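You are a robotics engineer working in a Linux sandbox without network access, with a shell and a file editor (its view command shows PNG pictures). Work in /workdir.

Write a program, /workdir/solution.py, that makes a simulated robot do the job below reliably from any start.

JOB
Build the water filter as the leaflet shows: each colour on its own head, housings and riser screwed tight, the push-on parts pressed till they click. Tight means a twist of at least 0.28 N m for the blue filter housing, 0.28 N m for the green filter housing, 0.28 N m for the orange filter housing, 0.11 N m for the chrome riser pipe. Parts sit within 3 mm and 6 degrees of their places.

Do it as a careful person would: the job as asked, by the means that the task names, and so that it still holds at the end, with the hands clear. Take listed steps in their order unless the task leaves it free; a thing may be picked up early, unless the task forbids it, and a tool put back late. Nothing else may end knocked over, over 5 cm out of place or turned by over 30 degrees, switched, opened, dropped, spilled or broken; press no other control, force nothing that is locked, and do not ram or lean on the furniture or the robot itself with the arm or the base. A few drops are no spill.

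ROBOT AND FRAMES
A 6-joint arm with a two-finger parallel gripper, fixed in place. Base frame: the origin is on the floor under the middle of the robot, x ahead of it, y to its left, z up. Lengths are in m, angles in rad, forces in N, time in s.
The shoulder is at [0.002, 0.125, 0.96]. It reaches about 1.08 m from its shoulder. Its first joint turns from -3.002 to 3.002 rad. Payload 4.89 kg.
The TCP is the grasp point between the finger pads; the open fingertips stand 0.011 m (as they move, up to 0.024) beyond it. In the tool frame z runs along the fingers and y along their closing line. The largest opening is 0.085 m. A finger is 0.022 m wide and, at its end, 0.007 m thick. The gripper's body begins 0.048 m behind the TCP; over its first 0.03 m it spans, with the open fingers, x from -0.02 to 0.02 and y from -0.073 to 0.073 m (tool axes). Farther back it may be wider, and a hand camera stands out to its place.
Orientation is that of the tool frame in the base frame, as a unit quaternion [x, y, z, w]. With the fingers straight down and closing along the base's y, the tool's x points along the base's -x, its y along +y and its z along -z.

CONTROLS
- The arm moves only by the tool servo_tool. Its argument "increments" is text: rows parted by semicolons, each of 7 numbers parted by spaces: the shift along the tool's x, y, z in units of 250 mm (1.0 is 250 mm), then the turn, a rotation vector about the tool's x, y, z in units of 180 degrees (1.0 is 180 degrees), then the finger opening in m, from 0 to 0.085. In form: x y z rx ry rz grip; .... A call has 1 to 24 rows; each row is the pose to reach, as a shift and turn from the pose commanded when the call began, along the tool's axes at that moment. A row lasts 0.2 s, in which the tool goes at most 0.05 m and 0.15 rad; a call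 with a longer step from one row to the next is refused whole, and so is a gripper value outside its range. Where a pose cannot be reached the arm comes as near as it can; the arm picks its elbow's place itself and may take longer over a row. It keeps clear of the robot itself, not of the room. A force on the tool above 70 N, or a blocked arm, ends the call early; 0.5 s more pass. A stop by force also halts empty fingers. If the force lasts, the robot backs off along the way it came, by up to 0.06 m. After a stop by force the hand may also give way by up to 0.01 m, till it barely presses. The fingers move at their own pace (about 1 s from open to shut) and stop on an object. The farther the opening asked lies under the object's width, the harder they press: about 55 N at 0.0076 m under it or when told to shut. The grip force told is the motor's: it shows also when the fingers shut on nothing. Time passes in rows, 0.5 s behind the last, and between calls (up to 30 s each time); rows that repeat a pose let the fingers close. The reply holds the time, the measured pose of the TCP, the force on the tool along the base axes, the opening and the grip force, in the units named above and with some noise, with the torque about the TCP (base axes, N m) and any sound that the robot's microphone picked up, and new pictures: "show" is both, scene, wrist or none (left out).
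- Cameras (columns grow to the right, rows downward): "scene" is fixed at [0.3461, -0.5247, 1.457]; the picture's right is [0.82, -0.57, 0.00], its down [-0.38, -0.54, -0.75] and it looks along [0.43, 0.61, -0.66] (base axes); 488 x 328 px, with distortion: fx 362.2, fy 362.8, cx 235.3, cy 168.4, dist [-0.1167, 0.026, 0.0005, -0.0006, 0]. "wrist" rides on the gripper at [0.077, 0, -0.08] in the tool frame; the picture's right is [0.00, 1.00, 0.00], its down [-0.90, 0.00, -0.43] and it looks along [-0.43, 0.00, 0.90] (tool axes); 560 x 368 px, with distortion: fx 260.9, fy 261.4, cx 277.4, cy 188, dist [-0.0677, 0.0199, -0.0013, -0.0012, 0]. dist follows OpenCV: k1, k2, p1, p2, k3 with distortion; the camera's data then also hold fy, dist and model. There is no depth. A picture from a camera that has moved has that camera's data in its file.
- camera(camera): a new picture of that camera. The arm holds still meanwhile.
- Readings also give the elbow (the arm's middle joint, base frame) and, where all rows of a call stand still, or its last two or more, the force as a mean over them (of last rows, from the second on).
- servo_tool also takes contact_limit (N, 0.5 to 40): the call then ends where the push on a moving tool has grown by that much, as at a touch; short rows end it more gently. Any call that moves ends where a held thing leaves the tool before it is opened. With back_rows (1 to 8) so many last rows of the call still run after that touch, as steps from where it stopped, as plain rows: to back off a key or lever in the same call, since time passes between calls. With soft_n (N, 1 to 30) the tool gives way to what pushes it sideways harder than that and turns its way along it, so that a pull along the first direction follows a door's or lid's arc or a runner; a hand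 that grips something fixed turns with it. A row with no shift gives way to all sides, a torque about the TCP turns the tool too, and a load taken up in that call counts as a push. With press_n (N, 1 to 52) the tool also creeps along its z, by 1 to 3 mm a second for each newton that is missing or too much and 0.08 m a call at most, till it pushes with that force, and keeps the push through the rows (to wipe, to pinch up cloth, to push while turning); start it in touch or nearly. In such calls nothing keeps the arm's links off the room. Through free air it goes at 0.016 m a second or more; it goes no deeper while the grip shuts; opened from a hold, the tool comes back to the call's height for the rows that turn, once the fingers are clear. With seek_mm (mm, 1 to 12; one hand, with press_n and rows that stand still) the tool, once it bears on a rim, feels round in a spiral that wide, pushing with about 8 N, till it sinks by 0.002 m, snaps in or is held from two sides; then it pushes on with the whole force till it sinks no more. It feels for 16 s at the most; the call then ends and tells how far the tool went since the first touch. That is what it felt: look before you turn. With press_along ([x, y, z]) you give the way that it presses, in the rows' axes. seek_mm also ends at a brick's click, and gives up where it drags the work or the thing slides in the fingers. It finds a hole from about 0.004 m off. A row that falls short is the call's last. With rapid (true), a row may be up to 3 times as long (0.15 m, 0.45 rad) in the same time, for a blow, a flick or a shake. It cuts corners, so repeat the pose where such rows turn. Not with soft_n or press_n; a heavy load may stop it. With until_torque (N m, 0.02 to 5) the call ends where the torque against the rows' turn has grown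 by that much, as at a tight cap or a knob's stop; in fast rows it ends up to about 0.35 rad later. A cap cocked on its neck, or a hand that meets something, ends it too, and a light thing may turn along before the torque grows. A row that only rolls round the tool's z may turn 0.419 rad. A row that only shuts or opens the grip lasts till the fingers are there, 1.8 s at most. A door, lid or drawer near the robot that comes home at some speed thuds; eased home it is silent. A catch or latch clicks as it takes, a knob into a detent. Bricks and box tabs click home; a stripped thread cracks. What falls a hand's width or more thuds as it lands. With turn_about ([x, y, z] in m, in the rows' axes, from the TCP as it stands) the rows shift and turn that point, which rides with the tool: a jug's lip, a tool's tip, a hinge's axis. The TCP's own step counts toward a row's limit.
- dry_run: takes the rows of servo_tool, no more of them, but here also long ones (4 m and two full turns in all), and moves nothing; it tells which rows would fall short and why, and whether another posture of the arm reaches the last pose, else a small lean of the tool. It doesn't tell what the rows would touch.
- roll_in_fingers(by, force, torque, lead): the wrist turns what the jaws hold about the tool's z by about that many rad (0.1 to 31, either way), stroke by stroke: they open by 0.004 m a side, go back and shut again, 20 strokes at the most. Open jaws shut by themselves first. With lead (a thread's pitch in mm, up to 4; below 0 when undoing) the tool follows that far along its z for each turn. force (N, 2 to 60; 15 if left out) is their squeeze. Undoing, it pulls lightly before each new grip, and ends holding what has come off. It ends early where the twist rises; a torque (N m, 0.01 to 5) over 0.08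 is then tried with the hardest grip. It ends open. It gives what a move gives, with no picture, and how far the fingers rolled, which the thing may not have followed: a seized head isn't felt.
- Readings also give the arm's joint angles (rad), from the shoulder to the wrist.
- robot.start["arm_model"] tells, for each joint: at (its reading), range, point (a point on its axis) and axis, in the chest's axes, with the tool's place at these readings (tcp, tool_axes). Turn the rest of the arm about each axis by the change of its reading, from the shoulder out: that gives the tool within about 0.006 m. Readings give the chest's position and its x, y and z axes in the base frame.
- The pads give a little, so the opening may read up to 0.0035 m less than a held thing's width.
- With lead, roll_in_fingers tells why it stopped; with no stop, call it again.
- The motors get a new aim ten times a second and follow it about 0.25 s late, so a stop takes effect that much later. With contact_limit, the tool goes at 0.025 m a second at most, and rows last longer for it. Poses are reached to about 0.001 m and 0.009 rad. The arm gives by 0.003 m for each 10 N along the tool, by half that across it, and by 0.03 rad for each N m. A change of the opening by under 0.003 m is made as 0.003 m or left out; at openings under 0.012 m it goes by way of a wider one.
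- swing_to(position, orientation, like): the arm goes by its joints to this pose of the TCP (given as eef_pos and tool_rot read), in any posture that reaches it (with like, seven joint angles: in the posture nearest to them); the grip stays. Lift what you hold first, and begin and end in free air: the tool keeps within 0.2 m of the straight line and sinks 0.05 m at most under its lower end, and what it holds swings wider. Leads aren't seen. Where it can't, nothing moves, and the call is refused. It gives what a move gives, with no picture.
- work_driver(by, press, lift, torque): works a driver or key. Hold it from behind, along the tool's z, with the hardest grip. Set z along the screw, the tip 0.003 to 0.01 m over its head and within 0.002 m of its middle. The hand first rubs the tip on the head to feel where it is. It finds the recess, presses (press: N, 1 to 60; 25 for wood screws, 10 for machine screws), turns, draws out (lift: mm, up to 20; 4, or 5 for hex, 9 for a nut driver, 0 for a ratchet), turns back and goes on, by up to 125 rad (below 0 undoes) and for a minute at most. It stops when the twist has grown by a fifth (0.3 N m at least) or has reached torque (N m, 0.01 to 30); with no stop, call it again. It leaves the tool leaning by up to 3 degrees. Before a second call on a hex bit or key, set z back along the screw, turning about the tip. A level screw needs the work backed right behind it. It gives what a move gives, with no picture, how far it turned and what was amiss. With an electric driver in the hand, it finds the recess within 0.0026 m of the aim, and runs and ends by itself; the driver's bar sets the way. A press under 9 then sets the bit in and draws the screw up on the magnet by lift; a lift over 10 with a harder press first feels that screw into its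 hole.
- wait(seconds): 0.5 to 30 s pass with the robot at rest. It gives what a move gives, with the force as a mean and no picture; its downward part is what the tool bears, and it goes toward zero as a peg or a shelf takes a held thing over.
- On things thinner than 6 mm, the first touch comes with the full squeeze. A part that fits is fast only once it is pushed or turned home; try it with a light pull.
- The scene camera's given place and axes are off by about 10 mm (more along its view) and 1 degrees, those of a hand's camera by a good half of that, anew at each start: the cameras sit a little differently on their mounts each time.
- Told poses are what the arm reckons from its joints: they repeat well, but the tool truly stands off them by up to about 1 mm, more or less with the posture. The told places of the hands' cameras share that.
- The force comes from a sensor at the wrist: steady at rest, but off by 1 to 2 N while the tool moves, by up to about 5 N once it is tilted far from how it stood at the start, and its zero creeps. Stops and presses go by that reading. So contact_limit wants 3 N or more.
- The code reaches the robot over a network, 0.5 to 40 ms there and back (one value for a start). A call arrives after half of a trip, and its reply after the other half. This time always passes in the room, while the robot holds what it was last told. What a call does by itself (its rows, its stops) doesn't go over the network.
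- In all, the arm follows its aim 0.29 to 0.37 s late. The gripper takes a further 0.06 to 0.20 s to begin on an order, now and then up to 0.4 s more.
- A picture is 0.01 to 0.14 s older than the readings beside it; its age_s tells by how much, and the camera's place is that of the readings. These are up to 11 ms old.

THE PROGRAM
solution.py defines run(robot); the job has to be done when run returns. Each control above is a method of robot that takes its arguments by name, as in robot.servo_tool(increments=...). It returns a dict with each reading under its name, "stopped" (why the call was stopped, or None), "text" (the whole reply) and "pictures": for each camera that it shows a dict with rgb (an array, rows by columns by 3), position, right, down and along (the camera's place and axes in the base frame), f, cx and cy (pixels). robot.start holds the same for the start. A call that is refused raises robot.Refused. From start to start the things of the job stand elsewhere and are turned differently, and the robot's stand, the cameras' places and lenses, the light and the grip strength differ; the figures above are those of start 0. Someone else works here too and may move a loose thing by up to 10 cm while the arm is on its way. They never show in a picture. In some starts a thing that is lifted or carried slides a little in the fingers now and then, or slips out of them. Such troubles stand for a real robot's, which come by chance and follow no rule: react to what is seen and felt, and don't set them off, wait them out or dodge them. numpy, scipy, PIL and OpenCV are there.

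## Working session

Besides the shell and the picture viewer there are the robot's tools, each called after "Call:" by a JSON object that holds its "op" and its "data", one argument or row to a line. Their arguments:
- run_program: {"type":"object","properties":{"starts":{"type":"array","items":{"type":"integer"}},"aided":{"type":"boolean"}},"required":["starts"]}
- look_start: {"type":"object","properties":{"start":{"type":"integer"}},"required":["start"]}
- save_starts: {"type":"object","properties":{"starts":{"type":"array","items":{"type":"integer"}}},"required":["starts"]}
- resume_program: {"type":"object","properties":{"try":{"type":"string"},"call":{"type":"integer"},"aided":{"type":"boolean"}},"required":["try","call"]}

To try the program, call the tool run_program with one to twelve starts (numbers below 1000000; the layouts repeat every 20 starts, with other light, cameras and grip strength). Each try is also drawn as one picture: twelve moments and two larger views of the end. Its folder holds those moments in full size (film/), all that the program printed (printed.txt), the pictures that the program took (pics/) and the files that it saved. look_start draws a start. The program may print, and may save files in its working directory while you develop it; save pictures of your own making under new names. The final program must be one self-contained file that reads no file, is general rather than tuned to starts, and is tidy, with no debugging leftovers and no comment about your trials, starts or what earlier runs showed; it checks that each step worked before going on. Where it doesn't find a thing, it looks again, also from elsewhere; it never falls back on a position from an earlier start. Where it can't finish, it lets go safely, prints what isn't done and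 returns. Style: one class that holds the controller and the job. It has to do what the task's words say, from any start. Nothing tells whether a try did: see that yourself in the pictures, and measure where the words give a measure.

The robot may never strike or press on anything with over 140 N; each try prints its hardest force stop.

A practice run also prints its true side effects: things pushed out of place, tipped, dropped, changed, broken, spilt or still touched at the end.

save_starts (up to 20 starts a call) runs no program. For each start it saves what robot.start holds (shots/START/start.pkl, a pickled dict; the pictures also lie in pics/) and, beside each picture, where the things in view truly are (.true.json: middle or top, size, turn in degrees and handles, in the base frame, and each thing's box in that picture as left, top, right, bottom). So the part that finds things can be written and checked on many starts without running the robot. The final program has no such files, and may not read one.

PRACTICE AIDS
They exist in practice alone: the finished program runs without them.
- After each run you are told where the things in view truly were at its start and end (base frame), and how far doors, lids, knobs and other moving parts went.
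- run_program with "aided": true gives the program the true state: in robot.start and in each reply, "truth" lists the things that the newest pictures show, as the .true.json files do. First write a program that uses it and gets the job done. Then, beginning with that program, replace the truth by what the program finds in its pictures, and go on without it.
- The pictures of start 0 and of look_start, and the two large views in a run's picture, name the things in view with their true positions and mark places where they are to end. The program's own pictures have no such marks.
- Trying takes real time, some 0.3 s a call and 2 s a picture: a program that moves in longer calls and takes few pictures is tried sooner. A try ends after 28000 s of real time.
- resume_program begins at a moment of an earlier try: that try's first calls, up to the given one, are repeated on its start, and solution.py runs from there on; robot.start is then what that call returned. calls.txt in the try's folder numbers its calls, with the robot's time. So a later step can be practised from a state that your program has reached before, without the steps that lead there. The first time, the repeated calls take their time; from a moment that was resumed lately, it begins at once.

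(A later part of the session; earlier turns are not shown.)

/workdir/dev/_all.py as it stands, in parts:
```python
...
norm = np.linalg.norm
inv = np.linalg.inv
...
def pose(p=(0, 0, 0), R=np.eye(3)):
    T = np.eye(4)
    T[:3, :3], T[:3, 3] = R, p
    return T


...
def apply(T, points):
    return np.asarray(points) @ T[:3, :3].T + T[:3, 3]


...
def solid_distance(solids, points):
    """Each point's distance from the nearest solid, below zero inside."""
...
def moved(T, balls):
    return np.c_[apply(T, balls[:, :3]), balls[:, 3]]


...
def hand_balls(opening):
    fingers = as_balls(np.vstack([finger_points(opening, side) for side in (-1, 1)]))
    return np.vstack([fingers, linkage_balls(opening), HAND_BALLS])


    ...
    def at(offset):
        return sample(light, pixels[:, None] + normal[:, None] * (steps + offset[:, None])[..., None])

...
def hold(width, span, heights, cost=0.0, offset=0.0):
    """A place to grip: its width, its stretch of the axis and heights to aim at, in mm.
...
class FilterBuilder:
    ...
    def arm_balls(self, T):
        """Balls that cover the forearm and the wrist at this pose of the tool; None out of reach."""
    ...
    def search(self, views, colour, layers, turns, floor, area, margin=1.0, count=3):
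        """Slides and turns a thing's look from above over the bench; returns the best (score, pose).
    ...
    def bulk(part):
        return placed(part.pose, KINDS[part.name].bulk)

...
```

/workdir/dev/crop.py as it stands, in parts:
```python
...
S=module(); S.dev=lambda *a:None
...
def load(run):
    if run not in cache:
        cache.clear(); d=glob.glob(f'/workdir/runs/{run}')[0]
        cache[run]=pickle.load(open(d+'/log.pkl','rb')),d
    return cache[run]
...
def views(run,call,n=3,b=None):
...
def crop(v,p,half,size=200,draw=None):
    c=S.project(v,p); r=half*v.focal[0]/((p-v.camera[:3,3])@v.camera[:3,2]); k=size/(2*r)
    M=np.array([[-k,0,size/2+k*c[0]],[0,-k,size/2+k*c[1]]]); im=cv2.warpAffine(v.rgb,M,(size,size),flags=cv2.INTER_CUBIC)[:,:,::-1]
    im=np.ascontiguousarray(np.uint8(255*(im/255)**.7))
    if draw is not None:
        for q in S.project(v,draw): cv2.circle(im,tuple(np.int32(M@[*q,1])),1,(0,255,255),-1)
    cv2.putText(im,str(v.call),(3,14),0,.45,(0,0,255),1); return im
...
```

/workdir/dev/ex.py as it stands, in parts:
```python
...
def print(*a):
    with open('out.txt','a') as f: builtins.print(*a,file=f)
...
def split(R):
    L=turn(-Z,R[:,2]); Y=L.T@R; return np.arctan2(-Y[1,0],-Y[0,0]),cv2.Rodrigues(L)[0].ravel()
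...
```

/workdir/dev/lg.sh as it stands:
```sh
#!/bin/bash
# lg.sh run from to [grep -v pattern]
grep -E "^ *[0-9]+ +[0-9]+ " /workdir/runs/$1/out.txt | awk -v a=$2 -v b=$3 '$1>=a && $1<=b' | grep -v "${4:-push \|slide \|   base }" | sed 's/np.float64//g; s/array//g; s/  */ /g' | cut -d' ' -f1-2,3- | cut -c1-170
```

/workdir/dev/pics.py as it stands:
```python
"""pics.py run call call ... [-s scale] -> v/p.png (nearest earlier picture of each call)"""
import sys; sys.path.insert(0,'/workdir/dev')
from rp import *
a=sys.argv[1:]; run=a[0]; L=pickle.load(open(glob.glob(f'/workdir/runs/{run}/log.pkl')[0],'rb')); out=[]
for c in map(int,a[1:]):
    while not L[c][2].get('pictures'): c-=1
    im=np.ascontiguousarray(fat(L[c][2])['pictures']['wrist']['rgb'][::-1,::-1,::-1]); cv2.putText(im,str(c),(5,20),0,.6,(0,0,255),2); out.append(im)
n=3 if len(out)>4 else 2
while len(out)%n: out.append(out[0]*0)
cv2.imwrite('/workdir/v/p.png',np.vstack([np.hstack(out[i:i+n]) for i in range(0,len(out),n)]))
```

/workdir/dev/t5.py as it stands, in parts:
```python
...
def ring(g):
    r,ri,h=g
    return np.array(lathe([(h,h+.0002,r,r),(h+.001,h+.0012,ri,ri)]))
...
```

View /workdir/v/p.png

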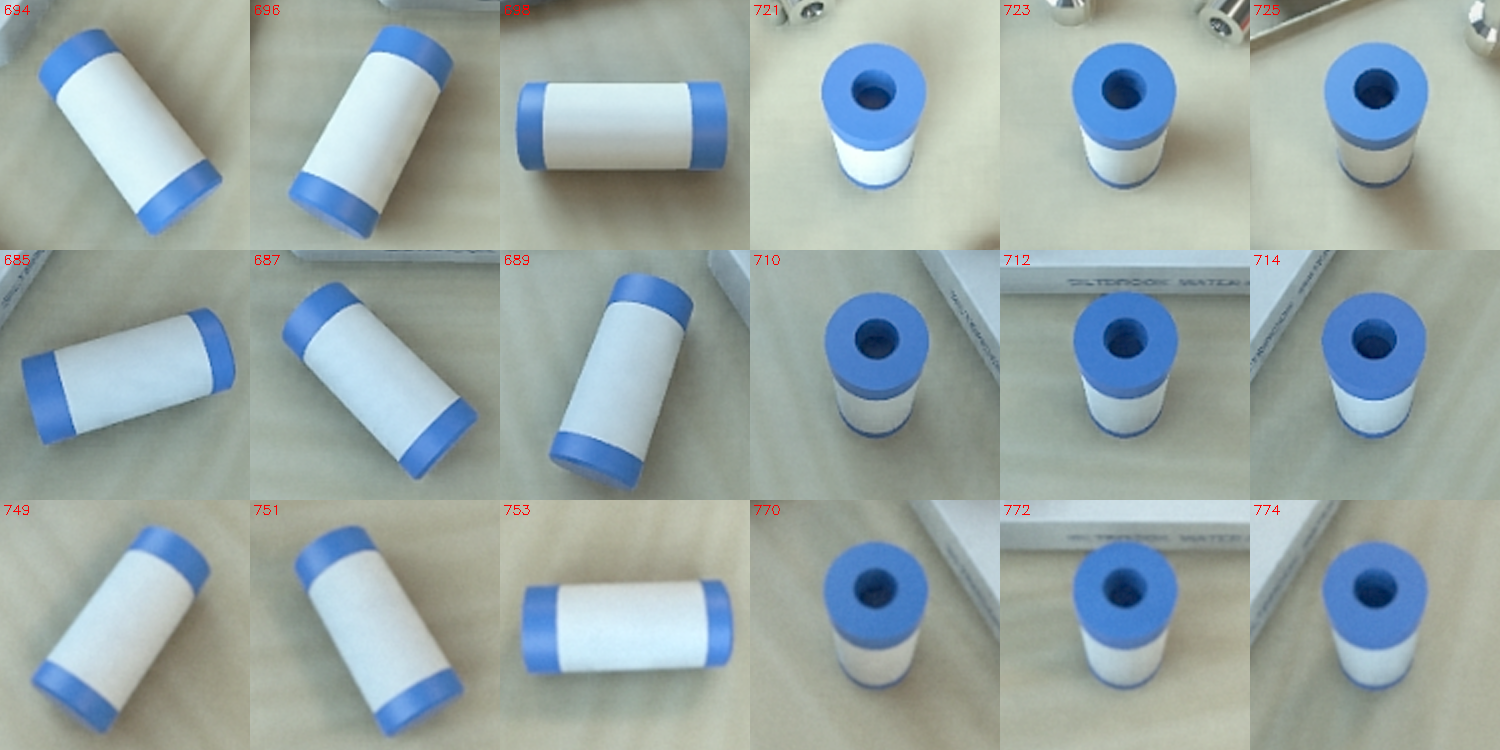

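```bash
cd /workdir; echo "--- 10"; dev/lg.sh 027_start10 60 330 "xx" | grep -v "in hand.*\]$" | head -120
```

```text
--- 10
 65 101 found housing blue 0.43 at [739 450 792] tilt 0 ERR [-1.5 -1.7 -0.7] true tilt 0 yaw -75.0
 65 108 found housing green 0.13 at [759 374 786] tilt 1 ERR [-1.7 -1. -7.1] true tilt 0 yaw -75.0
 65 114 found housing orange 0.12 at [717 526 784] tilt 1 ERR [-2. -1.8 -8.9] true tilt 0 yaw -75.0
 65 123 found cartridge blue 0.28 at [622 345 754] tilt 90 ERR [-0.9 -1.6 -0.2] true tilt 90 yaw 107.0
 65 130 found cartridge green 0.39 at [618 496 775] tilt 0 ERR [-2.4 -2.2 0.2] true tilt 0 yaw -75.0
 65 139 found cartridge orange 0.49 at [638 422 775] tilt 0 ERR [-1.9 -1.6 0.2] true tilt 0 yaw -75.0
 65 144 found cap red 0.56 at [ 680 -218 743] tilt 0 ERR [-2.1 -1.2 -0.9] true tilt 0 yaw 172.0
 65 144 found cap red 0.54 at [ 713 -247 743] tilt 0 ERR [-1.9 -1.1 -1.3] true tilt 0 yaw 6.0
 65 144 found cap red 0.27 at [625 -18 738] tilt 0 ERR [-3.5 -1. 1.1] true tilt 0 yaw -94.0
 65 152 found ring black 0.76 at [ 628 -211 750] tilt 3 ERR [-1.9 -1.5 -0.1] true tilt 0 yaw -90.0
 65 152 found ring black 0.76 at [ 628 -287 750] tilt 1 ERR [-1.7 -1.2 -0.1] true tilt 0 yaw -90.0
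 65 152 found ring black 0.62 at [ 628 -135 750] tilt 5 ERR [-1.9 -1.2 0.1] true tilt 0 yaw -90.0
 65 153 found knob black 0.44 at [ 689 -289 746] tilt 0
 65 156 found riser chrome 0.21 at [ 788 -141 801] tilt 0 ERR [-2. -0.5 -0.5] true tilt 0 yaw -90.0
 65 161 found spout chrome 0.25 at [ 817 -197 748] tilt 89 ERR [-3.7 0.5 -0.5] true tilt 89 yaw 28.0
 65 166 found elbow grey 0.30 at [ 781 -284 751] tilt 0 ERR [-1.1 1.1 -0.3] true tilt 0 yaw -90.0
 65 166 ===== 0 black knob
 71 187 seen knob [0.51 0.51 0.21 0.19 0.17] at [ 689 -289 745] tilt 0
 71 188 offset [343.2 -27.3 0.1 0. ] False
 71 188 plan ((0.4), ([0.0236, 0. , 0.013 , 0. , 0.0099, 0.012 , 0. ]), False)
 73 193 last look [0. 0.89 0.88 0.87]
 73 193 TROUBLE it is no longer where it was 0.14, 0.01]
 81 206 seen knob [0.09 0.09 0.08 0.08 0.08] at [ 739 -310 753] tilt 91
 81 206 offset [371. -8.3 90.9 0. ] False
 81 207 plan ((1.6), ([ 0.0236, -60. , 0.018 , 0. , 0.006 , 0.012 , 0. ]), False)
 83 211 last look [0.54 0.6 0.62 0.5 ]
 93 223 grip 0.0241 0.023600000000000003 [ 0.4 -0.1 -0.9]
 96 234 base [ 0.8 -1.8 1.8] found 0.56 tint 0.76 24
 101 242 in hand 0.07 [ 7.1 1.6 3. 0. -124.8 -0. 0. ] at [729 53 783] tilt 7
 101 242 base [ 1.5 -2.6 0.1] found 0.62 tint 0.22 24
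 103 247 base [ 0.9 0.9 -0.1] found 0.03 tint 0.00 8
 105 251 base [0. 0. 0.] found 0.00 tint 0.00 8
 107 256 base [-0.9 2.5 -0.5] found 0.37 tint 0.38 13
 109 261 base [ 1. -2.4 1.1] found 0.64 tint 0.72 24
 116 271 push 8.8 [0.1 0.2 0.2] 
 117 273 push 8.0 [0.3 0.1 0.1] 
 118 274 push 5.9 [-0.2 0.1 0.3] 
 119 275 push 3.8 [-0.4 -0.2 -0.3] 
 120 277 push 1.8 [-0.7 0.4 -0.1] 
 121 278 push 0.1 [-0.3 0.5 -0.6] 
 122 279 push -1.1 [ 0.1 -0.1 0.4] 
 123 281 push -3.1 [0.2 0.2 0.6] 
 124 282 push -5.1 [-0.4 0.1 0.3] 
 125 283 push -7.3 [-0.4 0.4 0.4] 
 126 285 push -7.9 [-0.5 0.6 3.3] 
 127 286 push -7.9 [-0.2 -1.6 6. ] 
 128 288 push -7.9 [-0.7 1. 10.6] 
 129 289 push -7.9 [-1.1 1.3 15. ] 
 130 291 push -8.0 [-0.2 -1. 20. ] 
 131 293 push -8.0 [-0.7 -0.9 22.3] 
 132 295 push -8.1 [-1.1 1.9 26.1] 
 133 296 push -7.9 [ 2. 0.3 29.4] 
 134 298 push -9.7 [ 5.4 1. 29.6] 
 135 300 push -13.4 [14.8 -1.7 20.8] 
 136 302 push -13.7 [ 4.7 -2.3 26.9] 
 137 304 push -13.6 [ 9.2 -0.8 24.8] 
 138 306 push -13.7 [-4.5 -2.5 35.9] 
 139 309 push -13.5 [-1.4 0.3 4.4] 
 140 311 push -13.6 [-0.8 1.3 7.3] 
 141 313 push -13.7 [-3.6 -1.6 11.1] 
 142 315 push -13.9 [-0.2 1.6 13.2] 
 143 317 push -13.9 [ 1.4 1.5 16.2] 
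 144 318 push -13.9 [-6.8 -0.2 27.2] 
 145 321 push -13.7 [ 8.1 1.6 19.4] 
 146 323 push -13.7 [ 5.2 2. 20.7] 
 147 325 push -13.5 [ 4.3 -1.1 24.6] 
 158 343 in hand 0.02 [ -0.9 1.3 0.3 -0.5 -127.2 0.6 0. ] at [729 50 790] tilt 0
 158 343 base [ 0.2 -0.8 0.7] found 0.58 tint 0.67 24
 164 351 push 10.0 [ 0.2 -1. 1.2] 
 165 353 push 7.5 [ 0.2 -0.4 -0. ] 
 166 354 push 5.9 [0.3 0.1 0.6] 
 167 355 push 4.7 [-0. -0. 1.1] 
 168 357 push 2.7 [-0.5 -0.1 1.5] 
 169 358 push 0.6 [-0.3 -0.4 1.4] 
 170 359 push -1.2 [-0.2 -0.4 1.2] 
 171 361 push -3.2 [0.4 0.3 0.7] 
 172 362 push -4.3 [0.7 0.6 1.1] 
 173 363 push -6.4 [0.8 0.6 1. ] 
 174 365 push -8.5 [0.2 0.4 0.6] 
 175 366 push -10.7 [ 0.7 -0.6 0.8] 
 176 367 push -12.6 [-0.5 -0.5 0.7] 
 177 369 push -13.4 [ 0.5 -0.7 1.7] 
 178 370 push -13.4 [ 0.4 -0.2 5.5] 
 179 372 push -13.5 [-0. -0.2 9.1] 
 180 373 push -13.5 [-0.4 -0. 13.4] 
 181 375 push -13.5 [-0.3 0.3 18. ] 
 182 377 push -13.6 [-0.4 0.4 20.2] 
 183 378 push -13.7 [ 2.4 1.7 24.2] 
 184 380 push -13.7 [-4.4 3.9 28. ] 
 185 382 push -13.5 [-5.9 2.4 32.3] 
 186 385 push -13.6 [-7.6 1.9 32.7] 
 187 387 push -13.6 [-5. 0.5 35.8] 
 188 389 push -13.6 [ 4.6 1.2 33.4] 
 189 391 push -13.6 [10.8 2.5 34.1] 
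 190 392 push -13.4 [0.4 0.5 1.7] 
 191 394 push -13.5 [-0.1 0.8 8.5] 
 192 396 push -13.6 [ 2.4 -0.6 9.8] 
 193 398 push -13.6 [-4.6 -2.3 15.8] 
 194 399 push -13.6 [ 0.6 1. 17.5] 
 195 401 push -13.5 [-5.3 1.6 21.9] 
 208 421 in hand 0.00 [ 0.3 0.3 0.2 0.1 178. -0.1 0. ] at [730 50 790] tilt 0
 208 421 base [0.1 0.3 0.4] found 0.60 tint 0.69 24
 215 431 push 8.9 [ 0.2 0.1 -0.2] 
 216 432 push 7.7 [-0.2 -0.4 0.7] 
 217 433 push 5.9 [-0.3 -0.6 0.2] 
 218 435 push 3.5 [-0.2 0.2 -0.1] 
 219 436 push 1.5 [-0.7 0.4 -0.1] 
 220 437 push 0.7 [-0.6 0.1 -0.5] 
 221 438 push -1.6 [-0.1 -0.3 0.6] 
 222 440 push -3.4 [-0.5 -0.3 0.1] 
 223 441 push -5.2 [-0.4 -0.2 0.6] 
 224 442 push -7.1 [-0.3 0.5 0.7] 
 225 443 push -8.1 [0.1 0.4 0.5] 
 226 445 push -10.3 [0.8 0.3 0.4] 
 227 446 push -12.3 [1. 0.6 0.7] 
 228 449 push -13.5 [-0.3 0.4 1.2] 
 229 450 push -13.6 [-3.8 2.1 12.3] 
 230 452 push -13.6 [2.3 0.1 6.5] 
 231 454 push -13.6 [ 4.4 1. 10.2] 
 232 455 push -13.7 [ 4.7 0.7 13.6] 
```

```bash
cd /workdir; echo "--- 9"; a=$(grep "===== 1" runs/027_start9/out.txt | awk '{print $1}'); dev/lg.sh 027_start9 $a 330 "push \|   base \|in hand.*\]$\|last look" | head -44
```

```text
--- 9
 151 325 seen knob [0.53 0.53 0.53] at [789 225 771] tilt 2
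 151 325 offset [ 0.5 -1.4 1.6 0. ] True
 151 325 ===== 1 grey elbow
 157 336 seen elbow [0.4 0.22 0.22 0.18 0.14] at [ 821 -112 744] tilt 90 ERR [ 1. -0.3 -0.8] true tilt 90 yaw -54.0
 157 336 offset [490. -16.9 89.9 37. ] False
 157 340 plan ((8.3), ([ 0.0345, -30. , 0.0225, -0.0055, 0.0025, 0.012 , 4.7952]), False)
 169 360 grip 0.0348 0.0345 [ 0. -0.3 -0. ]
 178 385 in hand 0.04 [ 0.7 -1.6 -0.4 0.2 10.9 0.4 -45.1] at [786 391 793] tilt 0 ERR [-0.5 0. -0.3] true tilt 1 yaw -93.0
 196 413 ['heard: snap']
 208 432 seen elbow [0.29 0.29 0.29] at [787 392 777] tilt 0 ERR [ 0.5 -0.4 -0.4] true tilt 0 yaw -93.0
 208 432 offset [ 0.1 -0.1 0.1 4.1] True
 217 445 grip 0.0187 0.019 [-0.2 0.5 -0. ]
 226 460 seen elbow [0.3 0.3 0.3] at [787 392 776] tilt 0 ERR [ 0.6 -0.3 -1.1] true tilt 0 yaw -93.0
 226 460 offset [ 0.1 -0.8 0.1 3.8] True
 237 474 grip 0.0187 0.019 [0.6 2.2 0.2]
 246 490 seen elbow [0.29 0.29 0.28] at [786 392 776] tilt 0 ERR [ 0.5 -0.3 -0.9] true tilt 0 yaw -93.0
 246 490 offset [ 0.1 -0.6 0.3 4.3] True
 258 506 grip 0.0187 0.019 [ 0.9 3.6 -0. ]
 268 523 seen elbow [0.29 0.29 0.29] at [787 392 776] tilt 0 ERR [ 0.6 -0.3 -0.8] true tilt 0 yaw -93.0
 268 523 offset [ 0.1 -0.5 0.1 3.9] True
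 280 538 grip 0.0187 0.019 [ 0.3 2.5 -0.6]
 291 557 seen elbow [0.29 0.28 0.28] at [787 392 776] tilt 0 ERR [ 0.6 -0.4 -0.8] true tilt 0 yaw -93.0
 291 557 offset [ 0.1 -0.5 0.2 4.4] True
 303 572 grip 0.0187 0.019 [1. 3.5 0.1]
 314 590 seen elbow [0.29 0.29 0.29] at [786 392 776] tilt 0 ERR [ 0.5 -0.3 -0.7] true tilt 0 yaw -93.0
 314 590 offset [ 0.2 -0.4 0.2 3.7] True
 326 606 grip 0.0185 0.019 [-0.8 2.2 0.1]
```

```bash
cd /workdir; python dev/pics.py 027_start10 71 77 79 81 83 101
```

```text
(no output)
```

View /workdir/v/p.png

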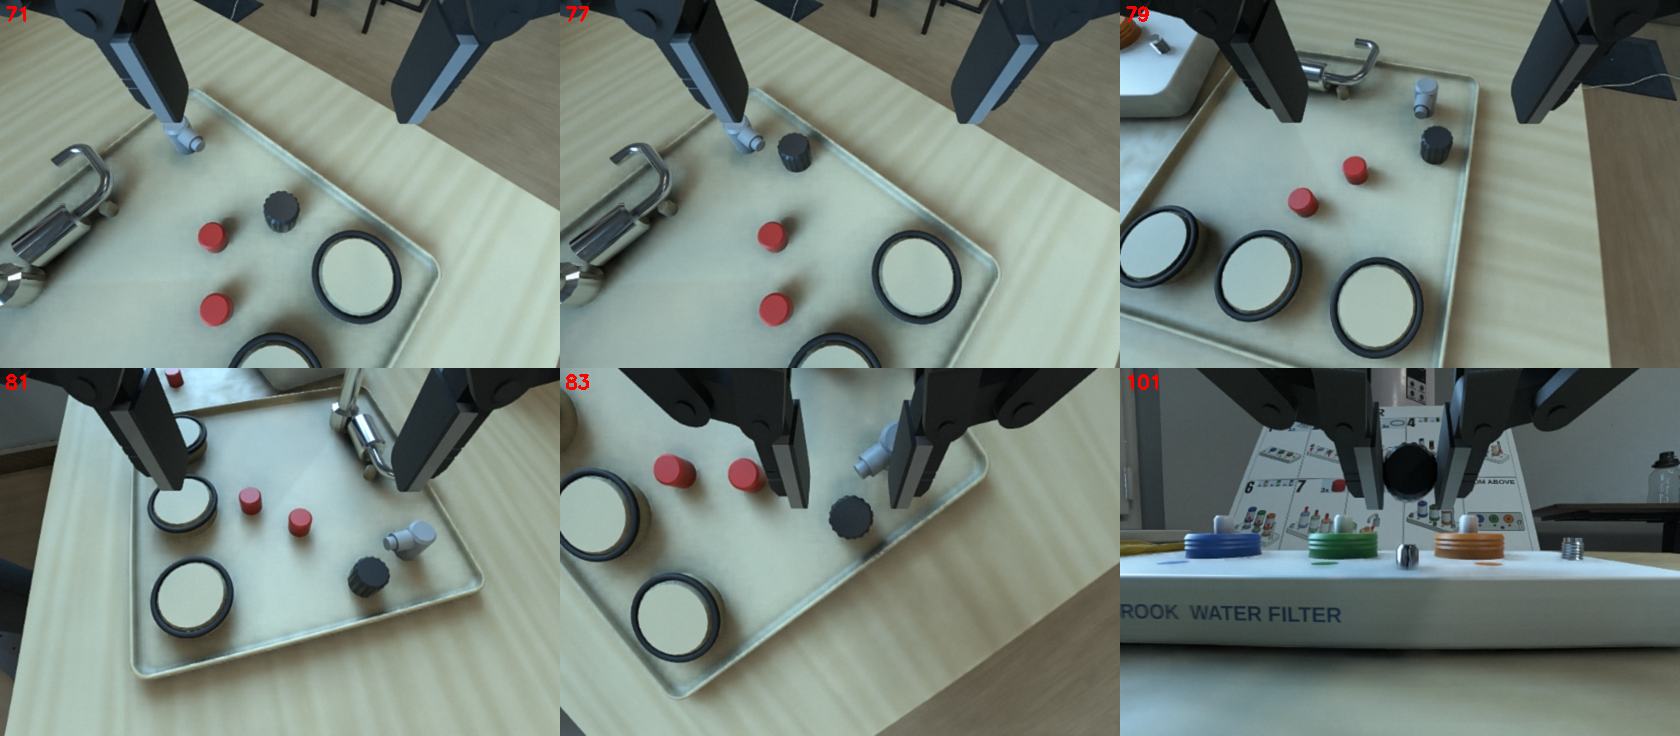

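```bash
cd /workdir
cat > dev/hist.py <<'E'
"""hist.py run name : calls at which a thing's truth changed"""
import sys,pickle,glob,numpy as np
L=pickle.load(open(glob.glob(f'/workdir/runs/{sys.argv[1]}/log.pkl')[0],'rb')); last=None; n=0
a,b=(int(sys.argv[3]),int(sys.argv[4])) if len(sys.argv)>3 else (0,9999)
for i,(nm,k,r) in enumerate(L):
    for t in r.get('truth') or []:
        if sys.argv[2] in t['name'] and a<=i<=b:
            x=np.r_[np.array(t['centre'])*1e3,t['tilt'],t['yaw']]
            if last is None or abs(x-last).max()>2.5:
                print(i,nm,x); last=x; n+=1
    if n>25: break
E
python dev/hist.py 027_start8 riser; a=$(grep "===== 1 " runs/027_start8/out.txt | awk '{print $1}'); dev/lg.sh 027_start8 $a $((a+100)) "push \|   base \|in hand.*\]$\|last look" | head; a=$(grep "===== 8" runs/027_start8/out.txt | awk '{print $1}'); dev/lg.sh 027_start8 $a $((a+70)) "push \|   base \|in hand.*\]$" | head -20
```

```text
0 start [ 740. -190.  801.    0.  -90.]
137 servo_tool [ 737. -191.  801.    0.  -91.]
138 servo_tool [ 731. -190.  816.    4.  -91.]
139 servo_tool [ 666. -192.  753.   86.  -86.]
409 servo_tool [ 665. -192.  757.   83.  -85.]
410 servo_tool [ 655. -192.  758.   82.  -84.]
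411 servo_tool [ 656. -192.  755.   84.  -85.]
431 servo_tool [ 655. -191.  766.   74.  -81.]
432 servo_tool [ 659. -195.  753.   86.  -83.]
 120 270 seen knob [0.53 0.53 0.53] at [655 19 772] tilt 1
 120 270 offset [ 0.4 -0.9 1.4 0. ] True
 120 270 ===== 1 grey elbow
 126 282 seen elbow [0.62 0.61 0.29 0.24 0.22] at [ 760 -363 745] tilt 92 ERR [-0.5 -0.7 -0. ] true tilt 90 yaw -180.0
 126 282 offset [570.8 -15.6 91.6 99. ] False
 126 288 plan ((20.0), ([ 0.0345, 75. , 0.0225, 0.0055, 0.0067, 0.012 , 1.7143]), True)
 137 346 grip 0.0368 0.0345 [ 2.4 -1.3 2.9]
 139 369 ['heard: thud']
 140 369 in hand 0.41 [ 1.7 -1.1 4. 0.5 12.4 -2.5 144.3] at [573 -17 773] tilt 1 ERR [-0.9 -0.4 0.3] true tilt 1 yaw -125.0
 153 391 seen elbow [0.47 0.45 0.27 0.13 0.08] at [573 -21 745] tilt 0 ERR [-0.4 -0.3 -0.4] true tilt 0 yaw -138.0
 669 1353 seen cartridge [0.66 0.66 0.66] at [710 -25 816] tilt 0 ERR [-0.7 0.4 0.4] true tilt 0 yaw -92.0
 669 1353 offset [0.2 0.3 0.4 0. ] True
 669 1353 ===== 8 chrome riser
 675 1362 seen riser [0.12 0.11 0.09 0.09 0.08] at [ 748 -191 746] tilt 91 ERR [89. 4.4 -7. ] true tilt 86 yaw -83.0
 675 1362 offset [105.5 -15.3 90.7 0. ] False
 675 1362 plan ((5.5), ([ 0.016 , -75. , 0.065 , 0.0055, 0.0038, 0.012 , 0. ]), False)
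 677 1367 last look [0.4 0.53 0.5 0.55]
 687 1379 grip 0.0 0.016 [ 2.8 -0.1 4.8]
 687 1379 TROUBLE the fingers did not close on it as they should 0.01, -0.02]
 695 1394 seen riser [0.11 0.1 0.1 0.1 0.08] at [ 705 -139 753] tilt 91 ERR [46.1 56. 0.3] true tilt 86 yaw -82.0
 695 1394 offset [124.5 -7.5 91.1 0. ] False
 695 1408 plan ((8.7), ([ 0.016 , -75. , 0.065 , 0. , 0.0025, 0.012 , 0. ]), True)
 697 1421 last look [0.56 0.47 0.42 0.58]
 707 1429 grip 0.0 0.016 [-0.4 -0.3 0.1]
 707 1429 TROUBLE the fingers did not close on it as they should .05, 0.01]
 715 1442 seen riser [0.09 0.08 0.07 0.04 0.03] at [ 703 -139 756] tilt 90 ERR [44.3 56.4 2.9] true tilt 86 yaw -82.0
 715 1442 offset [123.9 -6.8 89.5 0. ] False
 715 1453 plan ((6.0), ([ 0.016, -75. , 0.065, 0. , 0.004, 0.012, 0. ]), True)
 718 1465 last look [0.61 0.43 0.42 0.41]
 725 1471 grip 0.0 0.016 [ 1.1 0.5 -0.3]
```

```bash
cd /workdir; cat > dev/stats.py <<'E'
import sys,re,glob,collections,numpy as np
np.set_printoptions(suppress=True,linewidth=200,precision=2)
seen=collections.defaultdict(list); hand=collections.defaultdict(list)
for f in sorted(glob.glob(f'/workdir/runs/{sys.argv[1]}_start*/out.txt')):
    cur=None; s=f.split('start')[1].split('/')[0]
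    for l in open(f):
        if '=====' in l: cur=l.split()[-1]
        m=re.search(r'^ *(\d+).*seen (\w+) \[ *([\d.]+).*tilt (\d+) ERR \[(.*?)\] true tilt (\d+)',l)
        if m: seen[m[2],int(m[6])>45].append((float(m[3]),np.linalg.norm(np.array(m[5].split(),float)),abs(int(m[4])-int(m[6])),s+':'+m[1]))
        m=re.search(r'^ *(\d+).*in hand ([\d.]+) \[(.*?)\] at.*tilt (\d+) ERR \[(.*?)\] true tilt (\d+)',l)
        if m and int(m[6])<150: hand[cur].append((float(m[2]),np.linalg.norm(np.array(m[5].split(),float)),abs(int(m[4])-int(m[6])),s+':'+m[1]))
for title,D in (('seen',seen),('hand',hand)):
    for k in sorted(D):
        v=[x for x in D[k] if x[2]<150]; g=[x for x in v if x[1]<4 and x[2]<6]; b=[x for x in v if x not in g]
        print(title,k,len(v),'good score pct',np.percentile([x[0] for x in g] or [0],[0,10,50]),'BAD',[(x[3],x[0],round(x[1]),x[2]) for x in b][:7])
E
python dev/stats.py 027
```

```text
seen ('cap', False) 31 good score pct [0.32 0.41 0.51] BAD []
seen ('cartridge', False) 36 good score pct [0.42 0.48 0.56] BAD []
seen ('cartridge', True) 10 good score pct [0.3  0.31 0.37] BAD []
seen ('elbow', False) 25 good score pct [0.15 0.18 0.29] BAD []
seen ('elbow', True) 23 good score pct [0.31 0.32 0.39] BAD [('0:136', 0.0, 72, 0)]
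seen ('housing', False) 45 good score pct [0.38 0.41 0.45] BAD []
seen ('knob', False) 4 good score pct [0.42 0.44 0.52] BAD []
seen ('ring', False) 147 good score pct [0.85 0.89 0.95] BAD [('0:625', 0.96, 1, 6)]
seen ('riser', False) 15 good score pct [0.25 0.25 0.3 ] BAD []
seen ('riser', True) 14 good score pct [0. 0. 0.] BAD [('8:675', 0.12, 89, 5), ('8:695', 0.11, 73, 5), ('8:715', 0.09, 72, 4), ('8:733', 0.1, 71, 3), ('8:745', 0.11, 71, 4), ('8:766', 0.1, 71, 4), ('8:787', 0.1, 70, 5)]
seen ('spout', False) 6 good score pct [0.46 0.51 0.56] BAD []
seen ('spout', True) 5 good score pct [0.37 0.37 0.38] BAD [('11:1110', 0.26, 7, 3)]
hand cap 16 good score pct [0.44 0.46 0.56] BAD []
hand cartridge 24 good score pct [0.25 0.36 0.61] BAD []
hand elbow 22 good score pct [0.04 0.16 0.37] BAD [('12:192', 0.29, 3, 6)]
hand housing 30 good score pct [0.34 0.39 0.44] BAD []
hand knob 2 good score pct [0. 0. 0.] BAD [('11:88', 0.57, 4, 2), ('6:85', 0.54, 4, 1)]
hand ring 30 good score pct [0.78 0.85 0.94] BAD []
hand riser 5 good score pct [0.3  0.3  0.31] BAD []
hand spout 6 good score pct [0.24 0.32 0.41] BAD []
```

```bash
cd /workdir; cat > dev/t10.py <<'E'
import sys; sys.path.insert(0,'/workdir/dev')
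from crop import *
b,V=views('027_start8',137,1); L,_=load('027_start8')
r=[p for p in b.parts if p.name=='riser'][0]; print(r.pose[:3,3])
for c in range(128,140):
    if 'eef_pos' not in L[c][2]: continue
    b.reply=L[c][2]; T=b.tool; hb=S.moved(T,S.hand_balls(round(b.reply['opening'],3))); d=S.solid_distance(b.bulk(r),hb[:,:3])-hb[:,3]; k=d.argmin(); ab=b.arm_balls(T); da=S.solid_distance(b.bulk(r),ab[:,:3])-ab[:,3]
    print(c,T[:3,3],T[:3,2],'gap %.1f'%(d[k]*1e3),S.hand_balls(round(b.reply['opening'],3))[k],'arm %.0f'%(da.min()*1e3),'top in tool',S.apply(S.inv(T),r.pose[:3,3]+[0,0,.13]),b.reply['force'])
E
python dev/t10.py; python dev/pics.py 027_start8 126 129 140 675
```

```text
[ 0.7397 -0.1904  0.7365]
129 [ 0.7597 -0.352   0.7767] [-0.0034 -0.2856 -0.9584] gap 20.4 [ 0.083 -0.012 -0.092  0.028] arm 80 top in tool [ 0.1292 -0.021  -0.1322] [-0.5, -0.3, -0.3]
130 [ 0.7606 -0.351   0.7768] [ 0.0008 -0.2923 -0.9563] gap 19.1 [ 0.083 -0.012 -0.092  0.028] arm 78 top in tool [ 0.1273 -0.0214 -0.1328] [-0.3, -0.1, -0.1]
131 [ 0.7599 -0.3519  0.7771] [-0.0012 -0.2869 -0.958 ] gap 20.3 [ 0.083 -0.012 -0.092  0.028] arm 80 top in tool [ 0.1291 -0.0202 -0.132 ] [-0.2, 0.4, -0.8]
132 [ 0.7599 -0.3519  0.7771] [-0.0008 -0.2896 -0.9572] gap 20.1 [ 0.083 -0.012 -0.092  0.028] arm 79 top in tool [ 0.1288 -0.0198 -0.1324] [-0.1, 0.3, -0.7]
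133 [ 0.7599 -0.3519  0.7771] [-0.0008 -0.2896 -0.9572] gap 20.1 [ 0.083 -0.012 -0.092  0.028] arm 79 top in tool [ 0.1288 -0.0198 -0.1324] [-0.2, 0.3, -0.7]
134 [ 0.7613 -0.3553  0.7635] [-0.0024 -0.2869 -0.958 ] gap 23.9 [ 0.083 -0.012 -0.092  0.028] arm 68 top in tool [ 0.1283 -0.0229 -0.146 ] [2.5, 0.0, 0.2]
135 [ 0.7613 -0.3553  0.7635] [-0.0024 -0.2896 -0.9572] gap 23.7 [ 0.083 -0.012 -0.092  0.028] arm 68 top in tool [ 0.1279 -0.0229 -0.1463] [2.1, 0.2, 0.7]
136 [ 0.7602 -0.3556  0.7638] [-0.001  -0.2882 -0.9576] gap 23.9 [ 0.083 -0.012 -0.092  0.028] arm 69 top in tool [ 0.1285 -0.0216 -0.146 ] [3.1, 0.0, 0.3]
137 [ 0.76   -0.3564  0.7639] [ 0.0022 -0.284  -0.9588] gap 24.9 [ 0.083 -0.012 -0.092  0.028] arm 70 top in tool [ 0.1297 -0.0219 -0.1456] [2.1, -1.0, 2.1]
138 [ 0.7593 -0.3558  0.7838] [-0.003  -0.284  -0.9588] gap 24.3 [ 0.083 -0.012 -0.092  0.028] arm 87 top in tool [ 0.1349 -0.0215 -0.1263] [-1.3, 1.2, -4.6]
139 [ 0.5601 -0.0356  0.7793] [ 0.5901  0.7634 -0.2628] gap 172.0 [-0.006   0.0556 -0.0669  0.007 ] arm 296 top in tool [ 0.0822  0.2363 -0.0351] [4.4, 2.0, 4.0]
```

View /workdir/v/p.png

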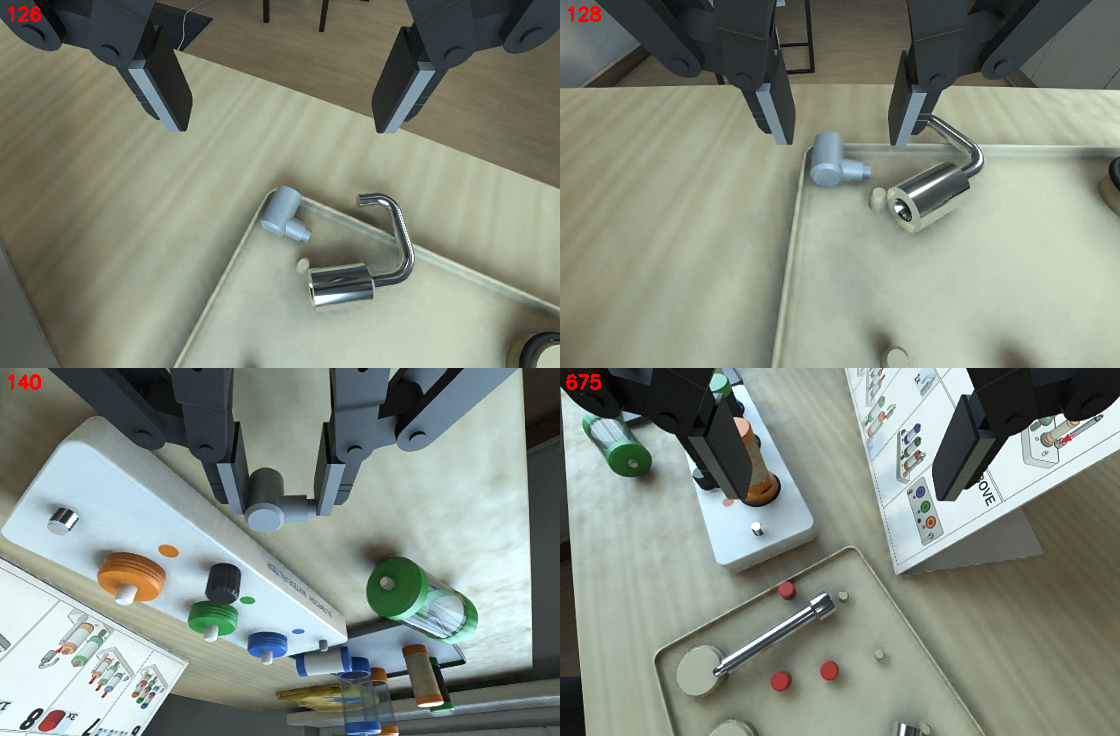

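```bash
cd /workdir
cat > dev/rings.py <<'E'
import sys,re,glob
for f in sorted(glob.glob(f'/workdir/runs/{sys.argv[1]}_start*/out.txt')):
    cur=None; s=f.split('start')[1].split('/')[0]; o=s+': '; fm=0
    for l in open(f):
        if '=====' in l: cur=l.split()[-1]; o+=' |' if cur=='ring' else ''; continue
        if cur!='ring': continue
        m=re.search(r'slide ([-\d.]+) \[(.*?)\]',l)
        if m: fm=max(fm,float(m[2].split()[2]))
        m=re.search(r'seen ring.*at \[(.*?)\] tilt (\d+) ERR \[(.*?)\] true tilt (\d+)',l)
        if m:
            z=float(m[1].split()[2])-float(m[3].split()[2])-764
            if z>-3: o+=(' (%.0fN)'%fm if fm else '')+' %.0f/%s~%s'%(z,m[4],m[2]); fm=0
            else: o+=' p' if int(m[2])<10 else ' u'
        if 'TROUBLE' in l: o+=' T'
    print(o)
E
python dev/rings.py 027; a=$(grep "===== 15" runs/027_start11/out.txt | awk '{print $1}'); dev/lg.sh 027_start11 $a 2000 "push \|   base \|in hand.*\]$\|last look\|found [^s]\|tray" | head -30; python dev/hist.py 027_start11 spout
```

```text
0:  | p u 11/9~8 (33N) 10/10~10 (32N) 8/18~17 (9N) 2/4~3 | p u 8/15~14 (31N) 4/7~3 | p u 10/5~5 (17N) 2/7~1 (35N) 1/1~3 (34N) 0/0~3
1:  | p u 10/10~10 (32N) 7/14~12 (32N) 7/14~11 (19N) -0/1~2 | p u 8/12~11 (23N) 1/2~1 | p u 9/5~4 (10N) 1/2~2
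10: 
11:  | p u 8/15~14 (21N) 2/1~3 | p u 8/14~13 (14N) 1/1~3 | p u 9/14~12 (9N) 1/1~3
12:  | p u 9/9~8 (11N) 3/2~4 | p u 10/11~11 (26N) 1/1~4 | p u 8/15~13 (26N) 1/2~2 (34N) 2/5~4 (33N) 2/5~2 (33N) 3/6~1 (32N) 2/4~3 (33N) 2/5~2 (33N) 2/5~1 (32N) 2/4~2
2:  | p u 8/14~12 (34N) 7/14~12 (27N) 6/14~12 (32N) 5/12~9 (15N) 1/2~3 | p u 10/8~9 (34N) 7/14~13 (33N) 6/13~11 (19N) 2/4~2 (17N) 2/1~0 | p u 9/11~9 9/11~9 (19N) 1/1~1
4:  | p u 8/16~15 (17N) 2/5~4 | p u 9/9~9 (10N) 3/1~3 | p u 8/11~10 (24N) 3/7~2
5:  | p u 10/12~11 (18N) 3/7~4 (34N) 2/4~3 (34N) 2/5~1 (18N) 2/3~1 | p u 11/8~7 (24N) 3/4~4 (33N) 2/5~4 (37N) 1/1~2 | p u 9/15~13 (32N) 7/14~13 (20N) 3/7~3
6:  | p u 9/11~11 (22N) 2/5~3 | p u 11/3~4 (16N) 3/1~3 (33N) 1/2~3 | p u 8/16~14 (22N) 2/3~3
7:  | p u 9/12~10 (12N) 1/2~2 | p u 9/8~7 (12N) 1/1~3 | p u 9/12~9 (19N) 1/1~2
8:  | p u 10/8~8 (10N) 3/1~1 | p u 9/14~14 (20N) 1/1~1 | p p 8/14~13 (23N) 1/1~2
9: 
1104 2878 seen cap [0.4 0.39 0.39] at [721 33 877] tilt 1 ERR [ 0.3 0.8 -1.7] true tilt 0 yaw 117.0
1104 2878 offset [ 0.4 -0.7 0.6 0. ] True
1104 2878 ===== 15 chrome spout
1110 2889 seen spout [0.26 0.21 0.11 0.1 0.09] at [ 779 -255 743] tilt 93 ERR [ 1.8 2.2 -6. ] true tilt 90 yaw 29.0
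1110 2889 offset [ 209.5 -137.3 93.1 38.4] False
1110 2889 plan ((5.3), ([ 0.025 , -75. , 0.012 , -0.0055, 0.0027, 0.012 , 4.619 ]), False)
1119 2901 grip 0.0248 0.025 [-0.6 1. -0.6]
1137 2953 in hand 0.42 [ 2.4 -0.9 -4.5 -0.1 -19.6 1.3 -30.6] at [685 -34 933] tilt 1 ERR [1.1 2. 0.6] true tilt 3 yaw -89.0
1153 2998 ['heard: thud']
1153 2998 TROUBLE it slipped out of the fingers 72]
1196 3061 found spout chrome 0.17 at [462 160 744] tilt 91 ERR [-1.1 1.4 4.9] true tilt 90 yaw 37.0
1202 3073 seen spout [0.38 0.33 0.15 0.1 0.09] at [463 159 738] tilt 88 ERR [ 0. 0.2 -0.7] true tilt 90 yaw 37.0
1202 3073 offset [ 336.5 -139.4 88.4 109.3] False
1202 3073 plan ((1.1), ([ 0.025 , -45. , 0.024 , -0.0055, 0.0078, 0.012 , 7.7142]), False)
1212 3088 grip 0.0248 0.025 [ 0.1 0.4 -0.1]
1220 3106 in hand 0.40 [ 1.5 0.3 -1.3 0.9 8.6 -0.9 -0.1] at [684 -27 934] tilt 1 ERR [ 0.1 1.1 -0.1] true tilt 2 yaw -84.0
1237 3160 ['heard: snap']
1249 3197 seen spout [0.55 0.55 0.35] at [684 -30 916] tilt 1 ERR [0.9 0.4 0.1] true tilt 0 yaw -83.0
1249 3197 offset [ 0. -0.1 0.7 1.1] True
1250 3200 end
0 start [ 777. -257.  749.   90. -140.]
83 servo_tool [ 777. -257.  749.   90. -143.]
217 servo_tool [ 777. -257.  749.   90.   29.]
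1119 servo_tool [ 779. -254.  749.   90. -152.]
1120 servo_tool [ 779. -254.  771.   90. -154.]
1121 servo_tool [710. -69. 944.  33. -98.]
1122 servo_tool [684. -36. 966.   3. -89.]
1124 servo_tool [ 546.  114.  922.   72. -174.]
1127 servo_tool [ 559.   54.  922.   72. -145.]
1129 servo_tool [564. 173. 923.  72. 158.]
1131 servo_tool [669.  -7. 967.  14. -94.]
1132 servo_tool [684. -36. 966.   3. -89.]
1133 servo_tool [683. -35. 932.   3. -89.]
1138 servo_tool [ 548.  115.  932.   72. -174.]
1139 servo_tool [ 547.  114.  922.   72. -174.]
1141 servo_tool [ 561.   55.  923.   72. -145.]
1143 servo_tool [565. 174. 923.  72. 159.]
1145 servo_tool [667.  -2. 966.  14. -92.]
1146 servo_tool [683. -30. 933.   2. -88.]
1148 servo_tool [ 547.  113.  934.   72. -174.]
1149 servo_tool [ 548.  115.  923.   72. -173.]
1151 servo_tool [ 562.   54.  922.   72. -145.]
1153 servo_tool [463. 159. 739.  90.  37.]
1213 servo_tool [462. 159. 761.  90.  37.]
1214 servo_tool [683. -30. 968.   2. -84.]
1216 servo_tool [684. -29. 933.   2. -84.]
```

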